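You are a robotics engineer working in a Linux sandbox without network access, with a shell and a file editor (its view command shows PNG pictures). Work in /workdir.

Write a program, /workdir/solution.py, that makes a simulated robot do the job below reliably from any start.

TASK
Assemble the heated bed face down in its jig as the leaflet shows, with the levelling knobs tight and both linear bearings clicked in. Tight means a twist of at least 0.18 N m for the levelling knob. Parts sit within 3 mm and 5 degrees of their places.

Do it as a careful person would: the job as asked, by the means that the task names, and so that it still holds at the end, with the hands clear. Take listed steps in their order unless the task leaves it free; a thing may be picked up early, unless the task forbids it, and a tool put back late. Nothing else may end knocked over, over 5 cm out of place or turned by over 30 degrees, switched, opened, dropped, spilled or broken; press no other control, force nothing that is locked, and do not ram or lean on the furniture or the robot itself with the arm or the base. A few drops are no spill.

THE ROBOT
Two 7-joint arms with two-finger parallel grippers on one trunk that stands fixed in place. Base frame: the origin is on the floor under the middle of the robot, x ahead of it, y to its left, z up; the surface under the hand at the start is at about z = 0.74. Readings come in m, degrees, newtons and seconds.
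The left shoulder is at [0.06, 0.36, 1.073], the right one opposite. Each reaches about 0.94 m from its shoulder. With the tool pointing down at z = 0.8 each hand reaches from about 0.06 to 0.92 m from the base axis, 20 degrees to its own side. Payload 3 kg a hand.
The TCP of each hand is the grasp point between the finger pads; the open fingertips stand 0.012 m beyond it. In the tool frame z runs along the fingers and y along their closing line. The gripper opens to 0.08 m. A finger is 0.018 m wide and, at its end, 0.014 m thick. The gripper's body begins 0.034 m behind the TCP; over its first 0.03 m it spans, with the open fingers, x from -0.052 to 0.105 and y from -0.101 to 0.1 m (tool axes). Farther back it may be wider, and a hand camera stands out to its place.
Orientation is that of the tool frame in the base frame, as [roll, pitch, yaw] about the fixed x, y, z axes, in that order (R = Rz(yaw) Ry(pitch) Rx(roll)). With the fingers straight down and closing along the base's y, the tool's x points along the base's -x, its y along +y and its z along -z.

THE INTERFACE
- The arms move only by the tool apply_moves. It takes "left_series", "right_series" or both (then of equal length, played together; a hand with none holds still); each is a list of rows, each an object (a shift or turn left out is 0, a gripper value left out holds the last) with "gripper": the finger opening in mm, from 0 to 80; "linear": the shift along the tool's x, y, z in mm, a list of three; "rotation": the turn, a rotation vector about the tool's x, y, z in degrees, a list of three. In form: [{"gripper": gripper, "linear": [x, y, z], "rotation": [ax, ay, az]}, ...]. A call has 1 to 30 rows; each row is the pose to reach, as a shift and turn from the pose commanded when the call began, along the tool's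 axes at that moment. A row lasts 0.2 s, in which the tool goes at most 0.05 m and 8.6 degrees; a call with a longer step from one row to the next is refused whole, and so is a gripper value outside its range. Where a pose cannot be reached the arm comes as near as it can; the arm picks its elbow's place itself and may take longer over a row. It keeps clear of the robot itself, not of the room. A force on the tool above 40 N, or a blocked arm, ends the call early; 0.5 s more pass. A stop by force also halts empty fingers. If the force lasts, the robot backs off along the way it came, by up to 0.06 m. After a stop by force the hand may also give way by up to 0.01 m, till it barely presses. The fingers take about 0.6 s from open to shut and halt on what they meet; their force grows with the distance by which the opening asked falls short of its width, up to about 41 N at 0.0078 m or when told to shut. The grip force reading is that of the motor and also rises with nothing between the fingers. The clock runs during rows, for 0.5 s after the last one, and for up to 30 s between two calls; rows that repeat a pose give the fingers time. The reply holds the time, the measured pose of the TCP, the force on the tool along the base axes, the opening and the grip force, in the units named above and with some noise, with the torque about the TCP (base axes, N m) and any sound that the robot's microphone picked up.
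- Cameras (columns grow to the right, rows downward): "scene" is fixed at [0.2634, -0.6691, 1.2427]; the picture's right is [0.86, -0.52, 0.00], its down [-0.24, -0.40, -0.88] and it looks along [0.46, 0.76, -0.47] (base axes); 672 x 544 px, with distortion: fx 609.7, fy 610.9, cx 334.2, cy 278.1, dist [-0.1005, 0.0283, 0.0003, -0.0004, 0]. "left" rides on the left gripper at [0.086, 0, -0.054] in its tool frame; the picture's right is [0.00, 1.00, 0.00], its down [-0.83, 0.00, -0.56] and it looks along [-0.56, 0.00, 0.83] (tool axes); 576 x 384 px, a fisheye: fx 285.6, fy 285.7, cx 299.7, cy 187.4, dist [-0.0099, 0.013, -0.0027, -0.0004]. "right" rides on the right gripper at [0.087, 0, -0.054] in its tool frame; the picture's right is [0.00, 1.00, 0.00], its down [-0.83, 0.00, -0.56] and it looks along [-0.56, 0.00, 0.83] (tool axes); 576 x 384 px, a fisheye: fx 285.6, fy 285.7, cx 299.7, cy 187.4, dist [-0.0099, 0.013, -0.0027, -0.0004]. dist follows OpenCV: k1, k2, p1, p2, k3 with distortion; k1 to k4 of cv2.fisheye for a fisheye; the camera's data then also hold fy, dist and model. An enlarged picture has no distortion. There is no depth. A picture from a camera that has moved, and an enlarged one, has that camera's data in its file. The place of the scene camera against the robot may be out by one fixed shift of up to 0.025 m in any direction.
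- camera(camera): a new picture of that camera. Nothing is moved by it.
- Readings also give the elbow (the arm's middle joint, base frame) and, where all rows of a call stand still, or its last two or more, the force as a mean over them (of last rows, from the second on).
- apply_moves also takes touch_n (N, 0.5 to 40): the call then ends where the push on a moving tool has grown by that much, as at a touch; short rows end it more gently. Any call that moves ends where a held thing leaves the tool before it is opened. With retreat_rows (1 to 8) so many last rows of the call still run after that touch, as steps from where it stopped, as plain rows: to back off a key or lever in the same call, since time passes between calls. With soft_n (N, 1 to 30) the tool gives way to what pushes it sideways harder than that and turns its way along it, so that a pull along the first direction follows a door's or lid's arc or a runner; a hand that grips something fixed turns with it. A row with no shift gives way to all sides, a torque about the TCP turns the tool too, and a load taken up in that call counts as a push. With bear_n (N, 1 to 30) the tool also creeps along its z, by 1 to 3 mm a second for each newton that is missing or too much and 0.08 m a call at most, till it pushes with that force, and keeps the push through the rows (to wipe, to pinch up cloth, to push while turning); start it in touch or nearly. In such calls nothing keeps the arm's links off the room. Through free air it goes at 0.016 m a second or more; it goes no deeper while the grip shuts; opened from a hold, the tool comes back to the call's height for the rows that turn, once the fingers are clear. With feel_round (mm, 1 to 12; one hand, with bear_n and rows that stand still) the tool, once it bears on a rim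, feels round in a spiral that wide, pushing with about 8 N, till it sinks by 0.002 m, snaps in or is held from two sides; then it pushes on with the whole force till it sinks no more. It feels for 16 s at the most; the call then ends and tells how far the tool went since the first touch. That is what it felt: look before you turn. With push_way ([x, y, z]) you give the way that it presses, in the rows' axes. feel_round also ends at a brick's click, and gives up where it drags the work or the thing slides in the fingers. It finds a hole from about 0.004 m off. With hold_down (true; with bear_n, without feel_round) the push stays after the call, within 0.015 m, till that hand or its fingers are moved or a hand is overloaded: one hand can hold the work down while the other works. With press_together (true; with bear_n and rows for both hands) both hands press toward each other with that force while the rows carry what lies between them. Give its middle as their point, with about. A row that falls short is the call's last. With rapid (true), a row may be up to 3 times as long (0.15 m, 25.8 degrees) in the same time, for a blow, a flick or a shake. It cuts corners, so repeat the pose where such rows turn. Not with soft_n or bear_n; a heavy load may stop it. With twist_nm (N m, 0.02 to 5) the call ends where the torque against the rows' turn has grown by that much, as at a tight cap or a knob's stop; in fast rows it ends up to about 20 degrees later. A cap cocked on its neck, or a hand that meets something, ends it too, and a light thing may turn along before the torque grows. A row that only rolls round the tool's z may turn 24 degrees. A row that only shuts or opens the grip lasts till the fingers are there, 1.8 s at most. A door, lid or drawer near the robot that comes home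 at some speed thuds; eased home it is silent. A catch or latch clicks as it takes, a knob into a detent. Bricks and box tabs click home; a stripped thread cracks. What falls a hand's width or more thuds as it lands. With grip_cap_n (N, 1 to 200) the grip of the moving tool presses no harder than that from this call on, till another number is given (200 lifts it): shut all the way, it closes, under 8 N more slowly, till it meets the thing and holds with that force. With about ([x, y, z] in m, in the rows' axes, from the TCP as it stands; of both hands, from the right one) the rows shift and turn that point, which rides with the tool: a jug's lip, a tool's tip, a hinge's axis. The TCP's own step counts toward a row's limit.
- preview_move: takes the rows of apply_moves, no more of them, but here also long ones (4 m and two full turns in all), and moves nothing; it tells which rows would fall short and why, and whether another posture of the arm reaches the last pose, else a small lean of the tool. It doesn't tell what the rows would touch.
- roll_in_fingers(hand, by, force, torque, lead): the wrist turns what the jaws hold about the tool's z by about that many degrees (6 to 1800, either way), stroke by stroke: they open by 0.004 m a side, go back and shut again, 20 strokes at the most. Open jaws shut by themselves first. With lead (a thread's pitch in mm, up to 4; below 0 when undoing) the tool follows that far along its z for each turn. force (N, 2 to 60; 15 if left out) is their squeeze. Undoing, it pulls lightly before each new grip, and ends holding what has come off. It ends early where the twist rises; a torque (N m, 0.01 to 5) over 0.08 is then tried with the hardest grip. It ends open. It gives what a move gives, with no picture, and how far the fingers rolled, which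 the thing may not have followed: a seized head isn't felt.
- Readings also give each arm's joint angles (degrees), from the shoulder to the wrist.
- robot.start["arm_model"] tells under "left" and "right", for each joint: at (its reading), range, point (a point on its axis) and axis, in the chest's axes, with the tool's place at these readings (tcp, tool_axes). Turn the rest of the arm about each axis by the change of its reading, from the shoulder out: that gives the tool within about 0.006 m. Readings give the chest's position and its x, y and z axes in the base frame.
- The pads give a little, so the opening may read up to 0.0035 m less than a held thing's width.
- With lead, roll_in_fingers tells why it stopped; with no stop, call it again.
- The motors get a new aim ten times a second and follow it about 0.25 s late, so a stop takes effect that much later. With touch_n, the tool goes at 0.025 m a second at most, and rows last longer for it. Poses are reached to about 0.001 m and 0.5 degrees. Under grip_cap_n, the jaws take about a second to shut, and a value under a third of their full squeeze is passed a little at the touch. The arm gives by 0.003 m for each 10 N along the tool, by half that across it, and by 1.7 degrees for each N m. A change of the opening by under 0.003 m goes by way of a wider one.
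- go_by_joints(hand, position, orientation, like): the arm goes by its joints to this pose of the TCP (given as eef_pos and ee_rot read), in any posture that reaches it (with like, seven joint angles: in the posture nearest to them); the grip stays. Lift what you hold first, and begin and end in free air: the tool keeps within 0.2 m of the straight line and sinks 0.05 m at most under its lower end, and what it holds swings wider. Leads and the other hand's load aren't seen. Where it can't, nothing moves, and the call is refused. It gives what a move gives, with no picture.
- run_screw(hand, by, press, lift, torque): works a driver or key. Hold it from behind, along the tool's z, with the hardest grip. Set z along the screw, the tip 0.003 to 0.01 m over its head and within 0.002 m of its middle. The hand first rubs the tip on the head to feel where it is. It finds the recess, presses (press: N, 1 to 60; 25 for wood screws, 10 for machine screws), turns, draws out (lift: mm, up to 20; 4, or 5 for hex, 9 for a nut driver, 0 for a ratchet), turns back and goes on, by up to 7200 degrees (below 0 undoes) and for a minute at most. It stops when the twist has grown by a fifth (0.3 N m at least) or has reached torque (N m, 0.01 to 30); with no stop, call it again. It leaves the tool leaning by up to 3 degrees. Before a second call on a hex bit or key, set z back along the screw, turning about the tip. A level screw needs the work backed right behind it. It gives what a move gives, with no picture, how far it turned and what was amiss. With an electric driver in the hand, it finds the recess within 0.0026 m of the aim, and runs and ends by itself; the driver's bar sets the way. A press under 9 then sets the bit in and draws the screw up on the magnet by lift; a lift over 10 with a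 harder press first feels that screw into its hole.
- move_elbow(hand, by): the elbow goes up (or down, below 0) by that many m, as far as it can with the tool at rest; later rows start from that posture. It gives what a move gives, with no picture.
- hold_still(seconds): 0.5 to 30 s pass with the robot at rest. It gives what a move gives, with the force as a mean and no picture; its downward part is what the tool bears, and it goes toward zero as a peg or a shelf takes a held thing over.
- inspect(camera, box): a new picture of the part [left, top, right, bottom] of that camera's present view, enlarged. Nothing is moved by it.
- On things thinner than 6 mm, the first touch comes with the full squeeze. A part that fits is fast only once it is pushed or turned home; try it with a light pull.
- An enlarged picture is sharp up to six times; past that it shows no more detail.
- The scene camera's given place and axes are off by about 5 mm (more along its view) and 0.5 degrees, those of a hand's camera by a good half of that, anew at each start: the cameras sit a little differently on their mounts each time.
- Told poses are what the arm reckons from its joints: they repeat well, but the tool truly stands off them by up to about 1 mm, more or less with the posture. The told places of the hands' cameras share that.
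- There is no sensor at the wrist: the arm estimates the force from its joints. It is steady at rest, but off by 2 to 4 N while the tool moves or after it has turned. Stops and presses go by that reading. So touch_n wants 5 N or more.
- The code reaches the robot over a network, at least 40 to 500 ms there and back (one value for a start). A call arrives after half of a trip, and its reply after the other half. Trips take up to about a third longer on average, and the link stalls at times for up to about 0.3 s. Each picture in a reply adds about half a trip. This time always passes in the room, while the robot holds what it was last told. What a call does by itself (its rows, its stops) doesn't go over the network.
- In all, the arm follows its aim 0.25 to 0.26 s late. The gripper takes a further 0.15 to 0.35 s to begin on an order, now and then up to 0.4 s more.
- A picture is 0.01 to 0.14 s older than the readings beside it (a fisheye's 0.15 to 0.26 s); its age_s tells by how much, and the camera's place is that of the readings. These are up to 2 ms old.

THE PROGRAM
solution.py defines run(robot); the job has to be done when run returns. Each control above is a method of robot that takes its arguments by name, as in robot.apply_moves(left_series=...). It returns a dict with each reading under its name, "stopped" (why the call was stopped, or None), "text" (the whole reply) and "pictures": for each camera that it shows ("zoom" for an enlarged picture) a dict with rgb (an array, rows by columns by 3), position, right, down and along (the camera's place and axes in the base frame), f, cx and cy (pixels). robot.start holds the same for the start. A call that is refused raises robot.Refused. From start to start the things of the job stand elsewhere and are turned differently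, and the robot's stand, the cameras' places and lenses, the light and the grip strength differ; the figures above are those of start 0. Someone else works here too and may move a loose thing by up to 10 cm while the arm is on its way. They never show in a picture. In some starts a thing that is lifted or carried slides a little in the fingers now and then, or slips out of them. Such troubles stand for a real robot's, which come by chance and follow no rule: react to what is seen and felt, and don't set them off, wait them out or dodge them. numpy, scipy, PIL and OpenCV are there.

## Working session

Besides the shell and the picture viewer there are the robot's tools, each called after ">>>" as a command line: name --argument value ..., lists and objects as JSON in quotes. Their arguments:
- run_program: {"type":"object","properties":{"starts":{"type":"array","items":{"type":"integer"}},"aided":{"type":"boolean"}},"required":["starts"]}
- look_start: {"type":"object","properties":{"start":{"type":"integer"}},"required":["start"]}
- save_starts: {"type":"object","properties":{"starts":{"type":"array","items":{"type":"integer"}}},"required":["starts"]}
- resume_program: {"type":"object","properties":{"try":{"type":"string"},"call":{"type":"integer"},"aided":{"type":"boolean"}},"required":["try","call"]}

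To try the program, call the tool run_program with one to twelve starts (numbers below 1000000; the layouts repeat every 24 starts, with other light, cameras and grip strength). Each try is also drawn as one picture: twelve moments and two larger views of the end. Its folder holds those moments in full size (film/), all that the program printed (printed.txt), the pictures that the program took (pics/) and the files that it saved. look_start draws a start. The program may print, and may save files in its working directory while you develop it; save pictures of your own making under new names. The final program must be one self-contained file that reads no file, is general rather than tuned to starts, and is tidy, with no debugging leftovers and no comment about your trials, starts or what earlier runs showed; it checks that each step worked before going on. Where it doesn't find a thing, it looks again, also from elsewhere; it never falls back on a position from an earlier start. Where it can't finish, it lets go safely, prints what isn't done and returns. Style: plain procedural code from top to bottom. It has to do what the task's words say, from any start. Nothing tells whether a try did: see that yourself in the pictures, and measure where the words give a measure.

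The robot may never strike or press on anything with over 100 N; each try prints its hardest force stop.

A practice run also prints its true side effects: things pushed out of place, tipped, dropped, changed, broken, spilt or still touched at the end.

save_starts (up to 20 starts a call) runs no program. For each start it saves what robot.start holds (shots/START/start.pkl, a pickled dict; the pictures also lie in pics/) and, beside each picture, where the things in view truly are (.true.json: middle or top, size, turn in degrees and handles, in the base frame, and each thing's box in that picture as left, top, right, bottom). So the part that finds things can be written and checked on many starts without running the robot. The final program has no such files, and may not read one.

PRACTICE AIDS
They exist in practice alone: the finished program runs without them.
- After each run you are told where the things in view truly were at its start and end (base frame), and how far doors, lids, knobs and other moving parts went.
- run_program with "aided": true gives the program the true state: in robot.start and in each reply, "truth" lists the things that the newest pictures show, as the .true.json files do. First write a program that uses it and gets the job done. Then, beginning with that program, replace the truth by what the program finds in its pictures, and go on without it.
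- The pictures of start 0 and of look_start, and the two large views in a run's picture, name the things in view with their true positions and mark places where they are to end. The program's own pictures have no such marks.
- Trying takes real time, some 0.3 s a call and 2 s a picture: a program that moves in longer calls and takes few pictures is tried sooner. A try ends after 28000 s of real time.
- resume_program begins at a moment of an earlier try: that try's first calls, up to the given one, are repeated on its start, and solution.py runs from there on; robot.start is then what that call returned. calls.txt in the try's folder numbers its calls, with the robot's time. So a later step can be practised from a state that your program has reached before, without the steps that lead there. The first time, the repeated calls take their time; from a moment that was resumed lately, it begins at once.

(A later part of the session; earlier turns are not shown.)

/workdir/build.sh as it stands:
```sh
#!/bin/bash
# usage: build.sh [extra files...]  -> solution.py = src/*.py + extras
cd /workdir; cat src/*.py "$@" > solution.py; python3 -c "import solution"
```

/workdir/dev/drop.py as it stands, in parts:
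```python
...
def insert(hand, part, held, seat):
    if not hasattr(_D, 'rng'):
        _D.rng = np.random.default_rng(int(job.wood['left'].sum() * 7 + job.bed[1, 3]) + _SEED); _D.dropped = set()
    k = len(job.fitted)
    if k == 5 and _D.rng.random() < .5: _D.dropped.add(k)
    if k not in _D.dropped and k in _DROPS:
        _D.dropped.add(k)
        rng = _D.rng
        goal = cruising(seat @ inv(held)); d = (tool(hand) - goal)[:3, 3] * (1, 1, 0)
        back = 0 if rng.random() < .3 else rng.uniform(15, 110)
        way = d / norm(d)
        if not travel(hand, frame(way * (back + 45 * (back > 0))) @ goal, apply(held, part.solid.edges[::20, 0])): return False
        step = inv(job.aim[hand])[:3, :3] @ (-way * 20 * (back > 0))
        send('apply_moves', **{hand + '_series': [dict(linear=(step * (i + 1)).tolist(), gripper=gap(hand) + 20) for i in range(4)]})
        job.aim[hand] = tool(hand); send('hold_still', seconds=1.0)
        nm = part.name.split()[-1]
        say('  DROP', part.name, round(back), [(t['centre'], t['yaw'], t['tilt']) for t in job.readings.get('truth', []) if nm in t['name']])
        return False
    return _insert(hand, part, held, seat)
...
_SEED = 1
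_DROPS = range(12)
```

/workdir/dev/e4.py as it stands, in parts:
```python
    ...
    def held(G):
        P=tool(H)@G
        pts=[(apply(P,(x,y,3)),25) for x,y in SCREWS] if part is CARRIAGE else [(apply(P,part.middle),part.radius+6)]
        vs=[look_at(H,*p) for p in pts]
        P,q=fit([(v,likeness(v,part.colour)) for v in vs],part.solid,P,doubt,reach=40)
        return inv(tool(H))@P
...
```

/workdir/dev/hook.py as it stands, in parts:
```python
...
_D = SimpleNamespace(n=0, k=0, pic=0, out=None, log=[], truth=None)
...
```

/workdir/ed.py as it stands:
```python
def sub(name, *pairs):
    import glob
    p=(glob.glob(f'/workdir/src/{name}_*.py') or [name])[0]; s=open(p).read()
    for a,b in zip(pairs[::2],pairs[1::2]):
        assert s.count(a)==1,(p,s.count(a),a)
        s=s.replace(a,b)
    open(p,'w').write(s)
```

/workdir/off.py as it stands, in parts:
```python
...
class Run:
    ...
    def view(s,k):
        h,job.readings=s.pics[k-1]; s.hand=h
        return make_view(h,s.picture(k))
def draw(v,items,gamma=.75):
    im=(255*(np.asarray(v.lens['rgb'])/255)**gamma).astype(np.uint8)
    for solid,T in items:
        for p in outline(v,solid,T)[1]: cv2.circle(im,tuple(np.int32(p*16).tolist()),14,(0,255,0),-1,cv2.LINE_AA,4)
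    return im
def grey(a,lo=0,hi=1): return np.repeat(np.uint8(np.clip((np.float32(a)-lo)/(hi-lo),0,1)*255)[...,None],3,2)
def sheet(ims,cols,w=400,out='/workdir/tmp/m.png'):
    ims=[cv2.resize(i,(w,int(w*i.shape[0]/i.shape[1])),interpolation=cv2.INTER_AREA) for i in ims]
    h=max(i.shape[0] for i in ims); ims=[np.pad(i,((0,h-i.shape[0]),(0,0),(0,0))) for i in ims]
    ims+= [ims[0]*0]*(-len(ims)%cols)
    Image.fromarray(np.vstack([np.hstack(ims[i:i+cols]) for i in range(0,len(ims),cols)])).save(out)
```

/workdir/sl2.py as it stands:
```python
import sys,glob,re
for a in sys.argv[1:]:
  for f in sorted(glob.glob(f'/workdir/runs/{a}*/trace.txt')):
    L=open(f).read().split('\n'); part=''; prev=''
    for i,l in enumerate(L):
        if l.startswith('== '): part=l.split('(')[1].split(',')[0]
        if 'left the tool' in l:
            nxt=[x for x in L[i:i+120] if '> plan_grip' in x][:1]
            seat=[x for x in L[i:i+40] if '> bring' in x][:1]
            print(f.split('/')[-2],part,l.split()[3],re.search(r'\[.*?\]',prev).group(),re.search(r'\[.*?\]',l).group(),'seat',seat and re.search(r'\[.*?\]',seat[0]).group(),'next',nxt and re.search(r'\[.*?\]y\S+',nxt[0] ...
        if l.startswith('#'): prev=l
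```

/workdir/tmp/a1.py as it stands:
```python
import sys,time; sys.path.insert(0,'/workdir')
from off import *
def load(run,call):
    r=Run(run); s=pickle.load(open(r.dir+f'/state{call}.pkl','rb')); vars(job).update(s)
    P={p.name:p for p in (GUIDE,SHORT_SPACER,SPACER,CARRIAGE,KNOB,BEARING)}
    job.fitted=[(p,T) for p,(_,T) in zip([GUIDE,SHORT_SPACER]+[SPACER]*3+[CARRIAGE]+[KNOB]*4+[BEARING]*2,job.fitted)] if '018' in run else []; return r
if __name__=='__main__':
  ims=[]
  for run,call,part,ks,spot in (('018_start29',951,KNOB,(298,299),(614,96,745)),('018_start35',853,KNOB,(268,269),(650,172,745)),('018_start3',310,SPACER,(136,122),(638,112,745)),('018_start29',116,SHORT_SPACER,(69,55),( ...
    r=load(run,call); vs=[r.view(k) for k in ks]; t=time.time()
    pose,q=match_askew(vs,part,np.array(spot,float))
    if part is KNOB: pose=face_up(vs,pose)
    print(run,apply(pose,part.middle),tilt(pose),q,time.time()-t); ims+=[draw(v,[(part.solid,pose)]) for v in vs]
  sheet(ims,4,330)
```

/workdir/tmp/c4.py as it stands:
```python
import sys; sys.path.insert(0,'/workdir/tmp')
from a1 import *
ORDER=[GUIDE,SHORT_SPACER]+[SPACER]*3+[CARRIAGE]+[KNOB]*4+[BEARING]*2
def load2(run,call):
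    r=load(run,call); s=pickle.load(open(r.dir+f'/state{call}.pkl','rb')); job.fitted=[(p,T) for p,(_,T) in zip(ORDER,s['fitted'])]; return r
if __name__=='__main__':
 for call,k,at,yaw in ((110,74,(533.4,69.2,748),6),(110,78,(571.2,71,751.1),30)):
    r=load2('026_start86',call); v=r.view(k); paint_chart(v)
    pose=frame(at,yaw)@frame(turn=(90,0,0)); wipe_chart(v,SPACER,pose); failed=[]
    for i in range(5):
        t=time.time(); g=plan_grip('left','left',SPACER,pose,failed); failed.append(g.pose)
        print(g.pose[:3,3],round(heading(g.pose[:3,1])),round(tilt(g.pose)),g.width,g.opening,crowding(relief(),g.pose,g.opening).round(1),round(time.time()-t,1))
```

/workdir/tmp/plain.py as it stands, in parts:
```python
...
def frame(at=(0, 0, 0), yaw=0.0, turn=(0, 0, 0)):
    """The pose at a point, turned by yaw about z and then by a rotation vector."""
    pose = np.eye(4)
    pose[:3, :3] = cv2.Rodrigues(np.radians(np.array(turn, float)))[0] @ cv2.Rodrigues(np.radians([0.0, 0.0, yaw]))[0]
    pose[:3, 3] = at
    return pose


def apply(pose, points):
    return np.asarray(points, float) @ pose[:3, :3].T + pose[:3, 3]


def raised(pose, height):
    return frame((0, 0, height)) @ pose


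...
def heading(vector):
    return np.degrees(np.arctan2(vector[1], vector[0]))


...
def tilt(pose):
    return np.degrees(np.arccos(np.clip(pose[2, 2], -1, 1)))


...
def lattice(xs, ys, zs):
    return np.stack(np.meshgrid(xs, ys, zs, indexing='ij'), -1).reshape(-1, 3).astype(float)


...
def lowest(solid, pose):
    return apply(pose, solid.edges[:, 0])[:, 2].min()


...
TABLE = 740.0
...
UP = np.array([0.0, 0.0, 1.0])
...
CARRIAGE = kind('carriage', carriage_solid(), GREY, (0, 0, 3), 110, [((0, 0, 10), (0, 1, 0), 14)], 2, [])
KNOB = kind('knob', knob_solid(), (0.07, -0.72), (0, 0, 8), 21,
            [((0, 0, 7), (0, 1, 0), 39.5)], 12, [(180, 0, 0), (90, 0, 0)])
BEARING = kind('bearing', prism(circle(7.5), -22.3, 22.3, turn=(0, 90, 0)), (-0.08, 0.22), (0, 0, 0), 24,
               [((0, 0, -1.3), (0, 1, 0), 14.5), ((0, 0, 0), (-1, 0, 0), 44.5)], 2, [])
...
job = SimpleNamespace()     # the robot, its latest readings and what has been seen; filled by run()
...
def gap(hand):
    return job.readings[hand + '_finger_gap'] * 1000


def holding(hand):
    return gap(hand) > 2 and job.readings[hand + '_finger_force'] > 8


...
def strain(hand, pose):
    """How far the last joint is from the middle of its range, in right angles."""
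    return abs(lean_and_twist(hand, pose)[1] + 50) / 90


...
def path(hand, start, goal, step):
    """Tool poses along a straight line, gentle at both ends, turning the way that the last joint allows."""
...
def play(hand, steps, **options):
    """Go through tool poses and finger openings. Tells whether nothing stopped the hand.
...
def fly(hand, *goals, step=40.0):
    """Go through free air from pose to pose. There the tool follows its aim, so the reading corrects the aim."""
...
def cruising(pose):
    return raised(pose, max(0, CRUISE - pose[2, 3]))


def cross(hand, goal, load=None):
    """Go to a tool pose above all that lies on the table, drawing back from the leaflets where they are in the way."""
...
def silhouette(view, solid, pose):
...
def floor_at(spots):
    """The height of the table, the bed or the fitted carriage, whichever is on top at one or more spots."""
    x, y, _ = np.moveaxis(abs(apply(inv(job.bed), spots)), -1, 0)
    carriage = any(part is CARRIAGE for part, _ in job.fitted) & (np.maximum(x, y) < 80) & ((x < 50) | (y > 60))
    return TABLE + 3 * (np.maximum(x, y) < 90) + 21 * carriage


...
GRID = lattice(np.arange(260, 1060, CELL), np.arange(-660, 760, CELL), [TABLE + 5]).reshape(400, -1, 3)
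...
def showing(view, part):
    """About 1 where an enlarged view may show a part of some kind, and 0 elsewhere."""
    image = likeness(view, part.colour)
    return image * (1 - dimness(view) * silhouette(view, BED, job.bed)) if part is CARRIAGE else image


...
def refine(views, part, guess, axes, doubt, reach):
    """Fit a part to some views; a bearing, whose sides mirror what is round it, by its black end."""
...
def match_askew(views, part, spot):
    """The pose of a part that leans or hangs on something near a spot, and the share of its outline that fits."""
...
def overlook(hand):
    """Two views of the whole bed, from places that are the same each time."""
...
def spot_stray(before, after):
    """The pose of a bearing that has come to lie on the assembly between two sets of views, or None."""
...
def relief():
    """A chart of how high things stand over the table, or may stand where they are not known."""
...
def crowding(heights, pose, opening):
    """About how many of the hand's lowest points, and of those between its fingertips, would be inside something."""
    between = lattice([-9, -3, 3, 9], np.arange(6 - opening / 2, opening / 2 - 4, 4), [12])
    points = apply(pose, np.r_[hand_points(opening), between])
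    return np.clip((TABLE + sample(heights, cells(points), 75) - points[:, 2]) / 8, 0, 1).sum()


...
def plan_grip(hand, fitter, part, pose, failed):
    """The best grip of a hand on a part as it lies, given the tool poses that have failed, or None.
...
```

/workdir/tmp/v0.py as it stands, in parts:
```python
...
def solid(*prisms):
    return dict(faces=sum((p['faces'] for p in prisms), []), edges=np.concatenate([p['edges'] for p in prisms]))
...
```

```bash
cd /workdir && cp -r src src_v027 && cat ed.py && python3 - <<'E'
from ed import sub
sub('a', """            [((0, 0, 7), (0, 1, 0), 39.5)], 12, [(180, 0, 0), (90, 0, 0)])""",
"""            [((x, 0, 7), (0, 1, 0), 39.5) for x in (0, -11, 11)], 12, [(180, 0, 0), (90, 0, 0)])""")
sub('e', """    for yaw, lean, spin in product(range(0, 360, 20), range(0, 181, 20), range(0, 360 // len(part.twins), 30)):
""", """    leans = range(0, 31, 10) if part is CARRIAGE else range(0, 181, 20)
    for yaw, lean, spin in product(range(0, 360, 20), leans, range(0, 360 // len(part.twins), 30)):
""")
sub('f', """def plan_grip(hand, fitter, part, pose, failed):
    \"\"\"The best grip of a hand on a part as it lies, given the tool poses that have failed, or None.

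    It is ready if the part can be fitted with it; otherwise it serves to bring the part nearer or to right it.
""", """def plan_grip(hand, fitter, part, pose, failed, slack=10):
    \"\"\"The best grip of a hand on a part as it lies, given the tool poses that have failed, or None.

    It is ready if the part can be fitted with it; otherwise it serves to bring the part nearer or to right it.
    The open fingers are wider than the part by slack.
""",
"width + 10 + 2 * abs(shift)", "width + slack + 2 * abs(shift)",
"""def pick(hand, part, grip):""", '''def way_out(part, pose):
    """The shortest level shift after which the fitted carriage does not overhang a part."""
    points = apply(pose, part.solid.edges[::5, 0])[:, None] + lattice([-2, 2], [-2, 2], [6])
    return min(lattice(range(-40, 41, 5), range(-40, 41, 5), [0]),
               key=lambda shift: (np.any(floor_at(points + shift) > points[..., 2]), norm(shift)))


def pick(hand, part, grip):''',
"""        play(hand, [0], grip_cap_n=200)
        if abs(gap(hand) - grip.width) < 3.5 and fly(hand, cruising(raised(goal, 20)), step=20) and holding(hand):
            return True
""", """        play(hand, [0], grip_cap_n=200)
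        if abs(gap(hand) - grip.width) < 3.5 and fly(hand, clear, cruising(raised(clear, 20)), step=20) and holding(hand):
            return True
""",
"""    goal = pose @ inv(grip.lying) @ grip.pose
""", """    goal = pose @ inv(grip.lying) @ grip.pose
    out = frame(way_out(part, pose) + UP) @ goal
""",
"fly(hand, clear, cruising(raised(clear, 20)), step=20)", "fly(hand, out, cruising(raised(out, 20)), step=20)",
"""    for _ in range(4):
        pose = spot_stray(before, overlook(hand))
        grip = None if pose is None else plan_grip(hand, None, BEARING, pose, failed)
""", """    for slack in (24, 10, 36, 16):
        pose = spot_stray(before, overlook(hand))
        grip = None if pose is None else plan_grip(hand, None, BEARING, pose, failed, slack)
""")
E
cat > tmp/d1.py <<'E'
import sys; sys.path.insert(0,'/workdir/tmp')
from c4 import *
import re
for run,call,at,yaw in (('027_start105',796,(681.4,268.4,743.4),-1),('027_start103',688,(587,89,743),-3),('027_start103',688,(600,89,743),-3),('027_start103',688,(606,70,743),12),('027_start103',688,(655,5,743),12),('027_start103',688,(590,-61,740),12),('027_start103',688,(609,-210,740),12)):
    r=load2(run,call); 
    pose=frame(at,yaw); failed=[]
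    m=norm((GRID-pose[:3,3])[...,:2],axis=2)<25; job.chart.colour[m]=0; job.chart.light[m]=1
    t=time.time(); print(run,apply(inv(job.bed),at),way_out(KNOB,pose),round(time.time()-t,2))
    for i in range(3):
        t=time.time(); g=plan_grip('left','left',KNOB,pose,failed) if at[1]>-200 else plan_grip('right','left',KNOB,pose,failed); failed.append(g.pose)
        print('  ',g.pose[:3,3],round(heading(g.pose[:3,1])),round(tilt(g.pose)),g.held[:3,3],g.opening,g.ready,crowding(relief(),g.pose,g.opening).round(1),round(time.time()-t,1))
E
python3 tmp/d1.py
```

```text
def sub(name, *pairs):
    import glob
    p=(glob.glob(f'/workdir/src/{name}_*.py') or [name])[0]; s=open(p).read()
    for a,b in zip(pairs[::2],pairs[1::2]):
        assert s.count(a)==1,(p,s.count(a),a)
        s=s.replace(a,b)
    open(p,'w').write(s)
027_start105 [-73.48  26.02   4.87] [0. 0. 0.] 0.03
   [671.78 263.07 757.4 ] 119 180 [-11.   0.  14.] 49.5 False 3.7 0.7
   [671.78 263.07 757.4 ] -61 180 [11.  0. 14.] 49.5 False 3.7 0.7
   [676.67 260.52 758.32] -31 165 [12.74  0.   12.03] 49.5 False 9.2 0.8
027_start103 [-68.21  -1.3    2.91] [-5.  0.  0.] 0.02
   [587.  89. 757.] 87 180 [ 0.  0. 14.] 49.5 True 0.0 0.7
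   [577.2   84.01 757.  ] -63 180 [11. -0. 14.] 49.5 False 0.8 0.7
   [587.  89. 757.] -93 180 [ 0.  0. 14.] 49.5 True 0.0 0.7
027_start103 [-55.21  -1.24   2.91] [-20.   0.   0.] 0.02
   [589.02  89.58 757.  ] 87 180 [-11.   0.  14.] 49.5 False 0.0 0.6
   [589.02  89.58 757.  ] -93 180 [11.  0. 14.] 49.5 False 0.0 0.7
   [586.62  89.7  758.35] -93 160 [ 7.33  0.   19.01] 49.5 False 0.0 0.8
027_start103 [-49.12 -20.21   2.91] [-25.   0.   0.] 0.03
   [597.58  68.21 758.35] 102 160 [-13.34   0.    11.49] 49.5 False 16.4 0.7
   [597.82  72.66 758.35] 72 160 [-13.34  -0.    11.49] 49.5 False 17.8 0.8
   [597.01  68.09 757.92] -78 165 [12.74 -0.   12.03] 49.5 False 16.9 0.8
027_start103 [  0.2  -84.97   2.91] [  0. -20.   0.] 0.02
   [656.91  -3.99 757.92] 12 165 [12.74  0.   12.03] 49.5 False 3.1 0.7
   [652.16  -3.74 757.92] -18 165 [12.74  0.   12.03] 49.5 False 3.8 0.7
   [657.78  -8.1  758.35] 12 160 [ 7.33  0.   19.01] 49.5 False 4.3 0.8
027_start103 [ -64.47 -151.28   -0.09] [0. 0. 0.] 0.03
   [590. -61. 754.] -18 180 [ 0.  0. 14.] 49.5 True 0.0 0.7
   [590. -61. 754.] 12 180 [-0.  0. 14.] 49.5 True 0.3 0.7
   [598.17 -53.64 754.  ] -48 180 [-11.   0.  14.] 49.5 False 0.0 0.7
027_start103 [ -44.75 -300.19   -0.09] [0. 0. 0.] 0.02
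   [ 605.6  -220.46  754.  ] 162 180 [-11.   0.  14.] 49.5 False 0.0 0.6
   [ 609. -210.  754.] -168 180 [-0.  0. 14.] 49.5 False 0.0 0.7
   [ 609. -210.  754.] -138 180 [ 0.  0. 14.] 49.5 False 0.0 0.7
```

```bash
cd /workdir && diff -r src_v027 src | head -70; grep -n "under_fingers" -B2 -A6 src/f_take.py
```

```text
diff -r src_v027/a_geometry.py src/a_geometry.py
215c215
<             [((0, 0, 7), (0, 1, 0), 39.5)], 12, [(180, 0, 0), (90, 0, 0)])
---
>             [((x, 0, 7), (0, 1, 0), 39.5) for x in (0, -11, 11)], 12, [(180, 0, 0), (90, 0, 0)])
diff -r src_v027/e_locate.py src/e_locate.py
87c87,88
<     for yaw, lean, spin in product(range(0, 360, 20), range(0, 181, 20), range(0, 360 // len(part.twins), 30)):
---
>     leans = range(0, 31, 10) if part is CARRIAGE else range(0, 181, 20)
>     for yaw, lean, spin in product(range(0, 360, 20), leans, range(0, 360 // len(part.twins), 30)):
diff -r src_v027/f_take.py src/f_take.py
47c47
< def plan_grip(hand, fitter, part, pose, failed):
---
> def plan_grip(hand, fitter, part, pose, failed, slack=10):
50a51
>     The open fingers are wider than the part by slack.
54c55
<         lying, opening = pose @ twin, width + 10 + 2 * abs(shift)
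---
>         lying, opening = pose @ twin, width + slack + 2 * abs(shift)
74a76,82
> def way_out(part, pose):
>     """The shortest level shift after which the fitted carriage does not overhang a part."""
>     points = apply(pose, part.solid.edges[::5, 0])[:, None] + lattice([-2, 2], [-2, 2], [6])
>     return min(lattice(range(-40, 41, 5), range(-40, 41, 5), [0]),
>                key=lambda shift: (np.any(floor_at(points + shift) > points[..., 2]), norm(shift)))
> 
> 
82a91
>     out = frame(way_out(part, pose) + UP) @ goal
88c97
<         if abs(gap(hand) - grip.width) < 3.5 and fly(hand, cruising(raised(goal, 20)), step=20) and holding(hand):
---
>         if abs(gap(hand) - grip.width) < 3.5 and fly(hand, out, cruising(raised(out, 20)), step=20) and holding(hand):
236c245
<     for _ in range(4):
---
>     for slack in (24, 10, 36, 16):
238c247
<         grip = None if pose is None else plan_grip(hand, None, BEARING, pose, failed)
---
>         grip = None if pose is None else plan_grip(hand, None, BEARING, pose, failed, slack)
64-        if lift < 8.5 and reachable(hand, grip) and leeway(grip, points) > 3:
65-            x, y, z = apply(held, part.solid.edges[:, 0]).T
66:            under_fingers = np.any((abs(x) < 9) & (z < 11) & (abs(abs(y) - width / 2 - 11) < 7))
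67:            cost = (crowding(heights, grip, opening) + 10 * under_fingers + 3 * (not ready) + 3 * abs(across[2])
68-                    + righting(held)[1] / 6 + abs(lean) / 25 + abs(roll) * width / 50 + 1.6 * abs(shift) ** 0.5
69-                    + lift / 2 + strain(hand, grip) ** 2 / 2 + max(0, stretch(hand, grip) - 705) / 10
70-                    + max(0, 15 - leeway(grip, points)) / 8 + 4 * sum(resemblance(grip, other) for other in failed))
71-            options.append((cost, SimpleNamespace(hand=hand, pose=grip, lying=lying, held=held, width=width,
72-                                                  opening=opening, ready=ready)))
73-    return min(options, key=itemgetter(0))[1] if options else None
```

```bash
cd /workdir && python3 - <<'E'
from ed import sub
sub('f', """            cost = (crowding(heights, grip, opening) + 10 * under_fingers + 3 * (not ready) + 3 * abs(across[2])
""", """            off_centre = abs(np.cross(line, part.middle - point)[2])
            cost = (crowding(heights, grip, opening) + 10 * under_fingers + 3 * (not ready) + 3 * abs(across[2])
""", "+ lift / 2 + strain(hand, grip) ** 2 / 2", "+ lift / 2 + off_centre / 4 + strain(hand, grip) ** 2 / 2")
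E
python3 tmp/d1.py | tail -8
for s in 101 110; do grep -B1 "> match_askew" runs/027_start$s/trace.txt | grep -A1 "  fit" | paste - - - | grep carriage | sed 's/refine<match_askew.*q=//' | cut -c1-150 | grep -v ' -[0-9]*\. *745' | head -14; done
```

```text
027_start103 [ -64.47 -151.28   -0.09] [0. 0. 0.] 0.03
   [590. -61. 754.] -18 180 [ 0.  0. 14.] 49.5 True 0.0 0.7
   [590. -61. 754.] 12 180 [-0.  0. 14.] 49.5 True 0.3 0.7
   [590. -61. 754.] -48 180 [ 0.  0. 14.] 49.5 True 3.1 0.7
027_start103 [ -44.75 -300.19   -0.09] [0. 0. 0.] 0.02
   [ 609. -210.  754.] -168 180 [-0.  0. 14.] 49.5 False 0.0 0.7
   [ 609. -210.  754.] 162 180 [ 0.  0. 14.] 49.5 False 0.2 0.8
   [ 609. -210.  754.] -138 180 [ 0.  0. 14.] 49.5 False 0.0 0.8
  fit126 pic155 0.12	  > match_askew((.., ..), carriage, [632. 226. 745.]) -> ([635.  249.1 747.5]y-84t175, 0.12)	--
  fit134 pic159 0.35	  > match_askew((.., ..), carriage, [636. 184. 745.]) -> ([633.7 222.  753.4]y-86t177, 0.35)	--
  fit142 pic163 0.96	  > match_askew((.., ..), carriage, [636. 186. 745.]) -> ([633.6 227.2 768.6]y-90t163, 0.96)	--
  fit155 pic185 0.34	  > match_askew((.., ..), carriage, [630. 194. 745.]) -> ([629.1 232.1 749.4]y-94t174, 0.34)	--
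  fit163 pic189 0.35	  > match_askew((.., ..), carriage, [632. 186. 745.]) -> ([632.1 224.2 755.2]y-88t173, 0.35)	--
  fit175 pic209 0.18	  > match_askew((.., ..), carriage, [628. 228. 745.]) -> ([632.5 248.5 749.1]y-91t157, 0.18)	--
  fit183 pic213 0.33	  > match_askew((.., ..), carriage, [634. 184. 745.]) -> ([632.2 222.9 751.4]y-87t177, 0.33)	--
  fit191 pic217 0.96	  > match_askew((.., ..), carriage, [632. 188. 745.]) -> ([629.9 227.7 768.8]y-91t163, 0.96)	--
  fit202 pic235 0.09	  > match_askew((.., ..), carriage, [638. 232. 745.]) -> ([627.3 247.8 747.1]y-78t177, 0.09)	--
  fit210 pic239 0.32	  > match_askew((.., ..), carriage, [630. 184. 745.]) -> ([630.6 222.2 752.2]y-89t178, 0.32)	--
  fit218 pic243 0.94	  > match_askew((.., ..), carriage, [634. 190. 745.]) -> ([631.2 228.3 768.6]y-93t163, 0.94)	--
  fit231 pic265 0.34	  > match_askew((.., ..), carriage, [628. 192. 745.]) -> ([628.9 230.4 749.6]y-97t178, 0.34)	--
  fit239 pic269 0.29	  > match_askew((.., ..), carriage, [630. 188. 745.]) -> ([632.4 229.8 753.4]y-94t167, 0.29)	--
  fit249 pic285 0.09	  > match_askew((.., ..), carriage, [632. 234. 745.]) -> ([623.7 245.6 747.7]y-79t176, 0.09)	--
  fit142 pic178 0.98	  > match_askew((.., ..), carriage, [626. 264. 745.]) -> ([619.3 259.5 767.2]y-89t163, 0.98)	--
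  fit151 pic184 0.28	  > match_askew((.., ..), carriage, [686. 306. 745.]) -> ([718.1 282.8 795.2]y167t154, 0.32)	--
  fit169 pic224 0.16	  > match_askew((.., ..), carriage, [654. 128. 745.]) -> ([673.6  97.8 795.5]y150t150, 0.33)	--
  fit177 pic228 0.10	  > match_askew((.., ..), carriage, [512. 288. 745.]) -> ([530.6 271.4 795.7]y167t142, 0.20)	--
  fit185 pic232 0.08	  > match_askew((.., ..), carriage, [564. 552. 745.]) -> ([595.5 541.2 796.1]y-170t146, 0.32)	--
  fit193 pic236 0.17	  > match_askew((.., ..), carriage, [566. 276. 745.]) -> ([582.  265.  794.1]y172t139, 0.17)	--
  fit201 pic240 0.12	  > match_askew((.., ..), carriage, [604. 302. 745.]) -> ([625.3 290.2 794.4]y102t132, 0.34)	--
  fit209 pic244 0.35	  > match_askew((.., ..), carriage, [642. 312. 745.]) -> ([662.7 291.4 795.4]y99t139, 0.35)	--
```

```bash
cd /workdir && cat > tmp/d2.py <<'E'
import sys; sys.path.insert(0,'/workdir/tmp')
from c4 import *
ims=[]
for run,call,k,spot in (('027_start101',344,155,(632,226,745)),('027_start101',344,159,(636,184,745)),('027_start101',344,163,(636,186,745)),('027_start101',344,209,(628,228,745)),('027_start110',413,178,(626,264,745))):
    r=load2(run,call); vs=[r.view(k-1),r.view(k)]; t=time.time()
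    pose,q=match_askew(vs,CARRIAGE,np.array(spot,float))
    print(run,k,pose[:3,3],round(heading(pose[:3,0])),round(tilt(pose)),round(q,2),round(time.time()-t,1))
    if k in (155,159,178): ims+=[draw(v,[(CARRIAGE.solid,pose)]) for v in vs]+[grey(showing(v,CARRIAGE)*(v.hidden==0)) for v in vs]
    if q>.62:
        g=plan_grip('left','left',CARRIAGE,pose,[]); print('   ',g.pose[:3,3],round(tilt(g.pose)),g.held[:3,3],round(tilt(g.held)))
sheet(ims,4,300)
E
python3 tmp/d2.py
```

```text
027_start101 155 [631.78 245.61 743.75] 84 19 0.21 0.6
027_start101 159 [636.38 221.56 745.19] 95 3 0.34 0.6
027_start101 163 [632.34 228.3  745.9 ] 89 1 0.3 0.6
027_start101 209 [629.84 246.53 745.1 ] 86 20 0.21 0.7
027_start110 178 [621.41 256.3  745.42] 91 6 0.47 0.6
```

View /workdir/tmp/m.png

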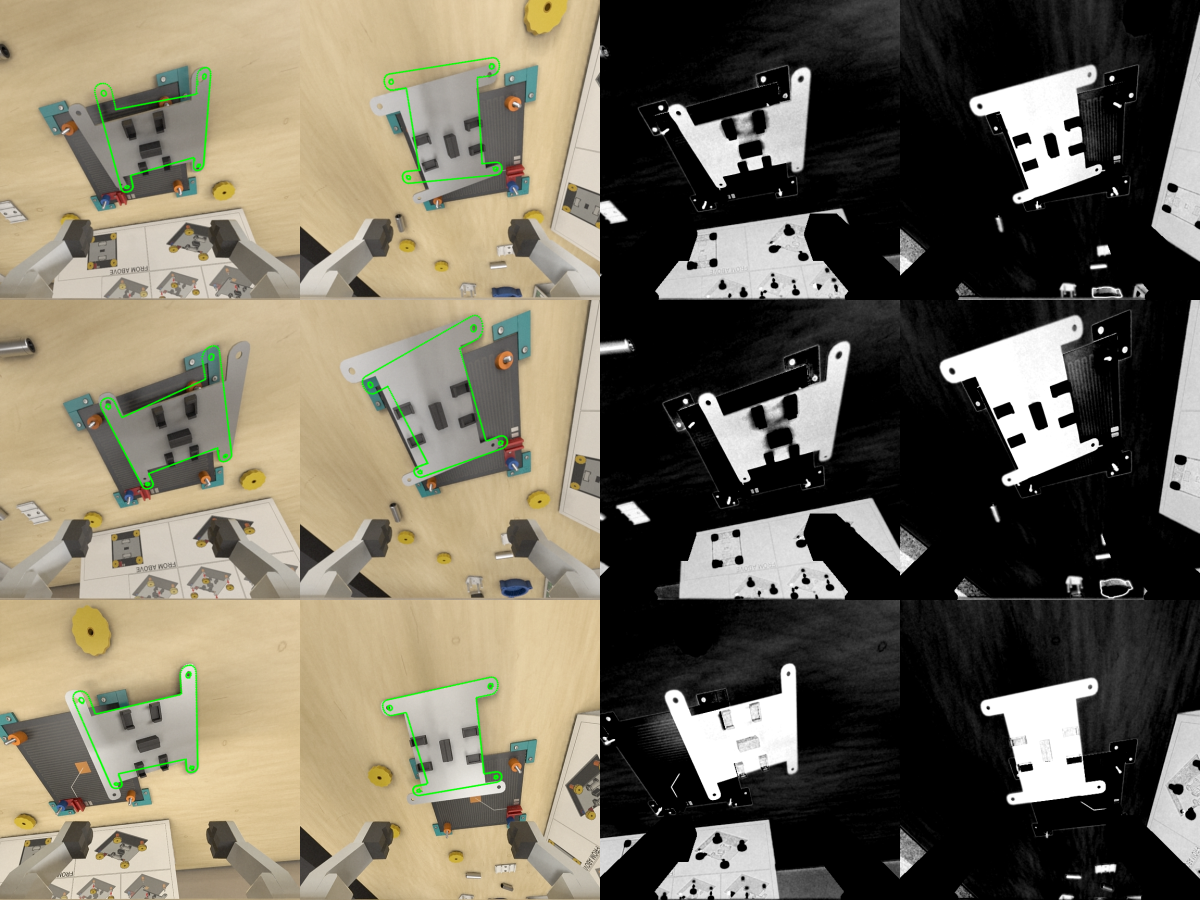

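```bash
cd /workdir && python3 tmp/a1.py; python3 - <<'E'
from ed import sub
sub('e', """        if lowest(part.solid, pose) > TABLE - 8:
            score = sum(np.sum(silhouette(small, part.solid, pose) * (small.light - 0.4)) for small in smalls)
            rated.append((score, pose))
    fits = [refine(views, part, pose, middle, (5, 5, 5, 15, 15, 15), 60)
""", """        pose = raised(pose, max(0, TABLE - lowest(part.solid, pose)))
        rated.append((sum(np.sum(silhouette(small, part.solid, pose) * (small.light - 0.4)) for small in smalls), pose))
    fits = [refine(views, part, pose, middle, [max(5, part.radius / 5)] * 3 + [15] * 3, 60)
""")
E
python3 tmp/a1.py; python3 tmp/d2.py
```

```text
018_start29 [615.17 100.55 758.57] 125.74609804518396 0.978494623655914 0.7139837741851807
018_start35 [642.3  172.63 779.6 ] 44.85925431885849 0.7142857142857143 0.8330564498901367
018_start3 [639.8  123.35 781.09] 37.346853302702925 0.8695652173913043 0.2824523448944092
018_start29 [719.41 121.62 779.58] 132.55502341001736 1.0 0.285996675491333
018_start29 [615.17 100.55 758.57] 125.74609804518396 0.978494623655914 0.5708701610565186
018_start35 [642.3  172.63 779.6 ] 44.85925431885849 0.7142857142857143 0.6425788402557373
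018_start3 [639.8  123.35 781.09] 37.346853302702925 0.8695652173913043 0.233170747756958
018_start29 [719.41 121.62 779.58] 132.55502341001736 1.0 0.2819950580596924
027_start101 155 [632.59 227.45 765.43] -90 16 0.96 1.1
    [635.41 227.76 782.02] 180 [-0.32 -2.82 16.59] 164
027_start101 159 [632.61 227.44 765.87] 90 17 0.96 1.2
    [635.45 227.75 782.45] 180 [-0.32 -2.84 16.58] 163
027_start101 163 [632.67 227.18 765.64] 90 17 0.96 1.2
    [635.52 227.47 782.22] 180 [-0.3  -2.85 16.58] 163
027_start101 209 [628.74 227.78 766.  ] -91 17 0.96 1.1
    [631.63 227.99 782.57] 180 [-0.29 -2.88 16.57] 163
027_start110 178 [619.2  258.51 764.36] -89 17 0.99 1.1
    [619.2  261.46 780.92] 180 [-2.95 -0.03 16.56] 163
```

```bash
cd /workdir && python3 - <<'E'
from ed import sub
sub('f', """            off_centre = abs(np.cross(line, part.middle - point)[2])
""", """            off_centre = abs(np.cross(line, part.middle - point)[2])
            skew = min(abs(roll), np.degrees(abs(held[2, :3] @ line)))
""", "+ abs(roll) * width / 50", "+ skew * width / 50")
sub('dev/drop.py', "    if k == 5 and _D.rng.random() < .5: _D.dropped.add(k)\n", "", "_DROPS = range(12)", "_DROPS = (5, 7, 8, 9, 10, 11)", "rng.random() < .3", "rng.random() < .1")
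E
python3 tmp/d2.py && python3 tmp/c4.py && ./build.sh dev/hook.py dev/drop.py
```

```text
027_start101 155 [632.59 227.45 765.43] -90 16 0.96 1.1
    [635.41 227.76 782.02] 180 [-0.32 -2.82 16.59] 164
027_start101 159 [632.61 227.44 765.87] 90 17 0.96 1.1
    [635.45 227.75 782.45] 180 [-0.32 -2.84 16.58] 163
027_start101 163 [632.67 227.18 765.64] 90 17 0.96 1.1
    [635.52 227.47 782.22] 180 [-0.3  -2.85 16.58] 163
027_start101 209 [628.74 227.78 766.  ] -91 17 0.96 1.1
    [631.63 227.99 782.57] 180 [-0.29 -2.88 16.57] 163
027_start110 178 [619.2  258.51 764.36] -89 17 0.99 1.4
    [619.2  261.46 780.92] 180 [-2.95 -0.03 16.56] 163
[533.74  65.93 756.45] 6 148 16 26 3.1 1.7
[535.09  53.09 756.22] 6 132 16 26 2.7 1.7
[534.34  60.25 755.  ] 96 180 18 28 0.0 1.9
[532.52  65.8  761.73] 6 146 16 26 0.0 2.1
[534.97  66.06 761.73] 6 146 16 26 2.0 2.4
[572.85  68.15 759.55] 30 148 16 26 7.7 1.7
[573.79  66.51 758.52] 30 165 16 26 7.3 1.9
[580.21  65.81 759.32] 120 132 18 28 0.4 2.0
[579.3   56.97 759.32] 30 132 16 26 8.0 2.3
[575.7   63.21 758.1 ] -60 180 18 28 4.8 2.3
```

```bash
cd /workdir && python3 - <<'E'
from ed import sub
sub('f', "skew = min(abs(roll), np.degrees(abs(held[2, :3] @ line)))", "skew = np.degrees(abs(held[2, :3] @ line))", " + 3 * (not ready) + 3 * abs(across[2])", " + 3 * (not ready)")
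E
python3 tmp/d2.py && ./build.sh dev/hook.py dev/drop.py
```

```text
027_start101 155 [632.59 227.45 765.43] -90 16 0.96 1.2
    [636.86 227.76 785.66] 168 [-0.32  0.02 20.68] 175
027_start101 159 [632.61 227.44 765.87] 90 17 0.96 1.2
    [636.91 227.75 786.1 ] 168 [-0.32  0.   20.68] 175
027_start101 163 [632.67 227.18 765.64] 90 17 0.96 1.1
    [636.98 227.47 785.86] 168 [-0.3  -0.01 20.68] 175
027_start101 209 [628.74 227.78 766.  ] -91 17 0.96 1.0
    [633.08 227.95 786.21] 168 [-0.29 -0.04 20.67] 175
027_start110 178 [619.2  258.51 764.36] -89 17 0.99 1.1
    [619.2  261.46 780.92] 180 [-2.95 -0.03 16.56] 163
```

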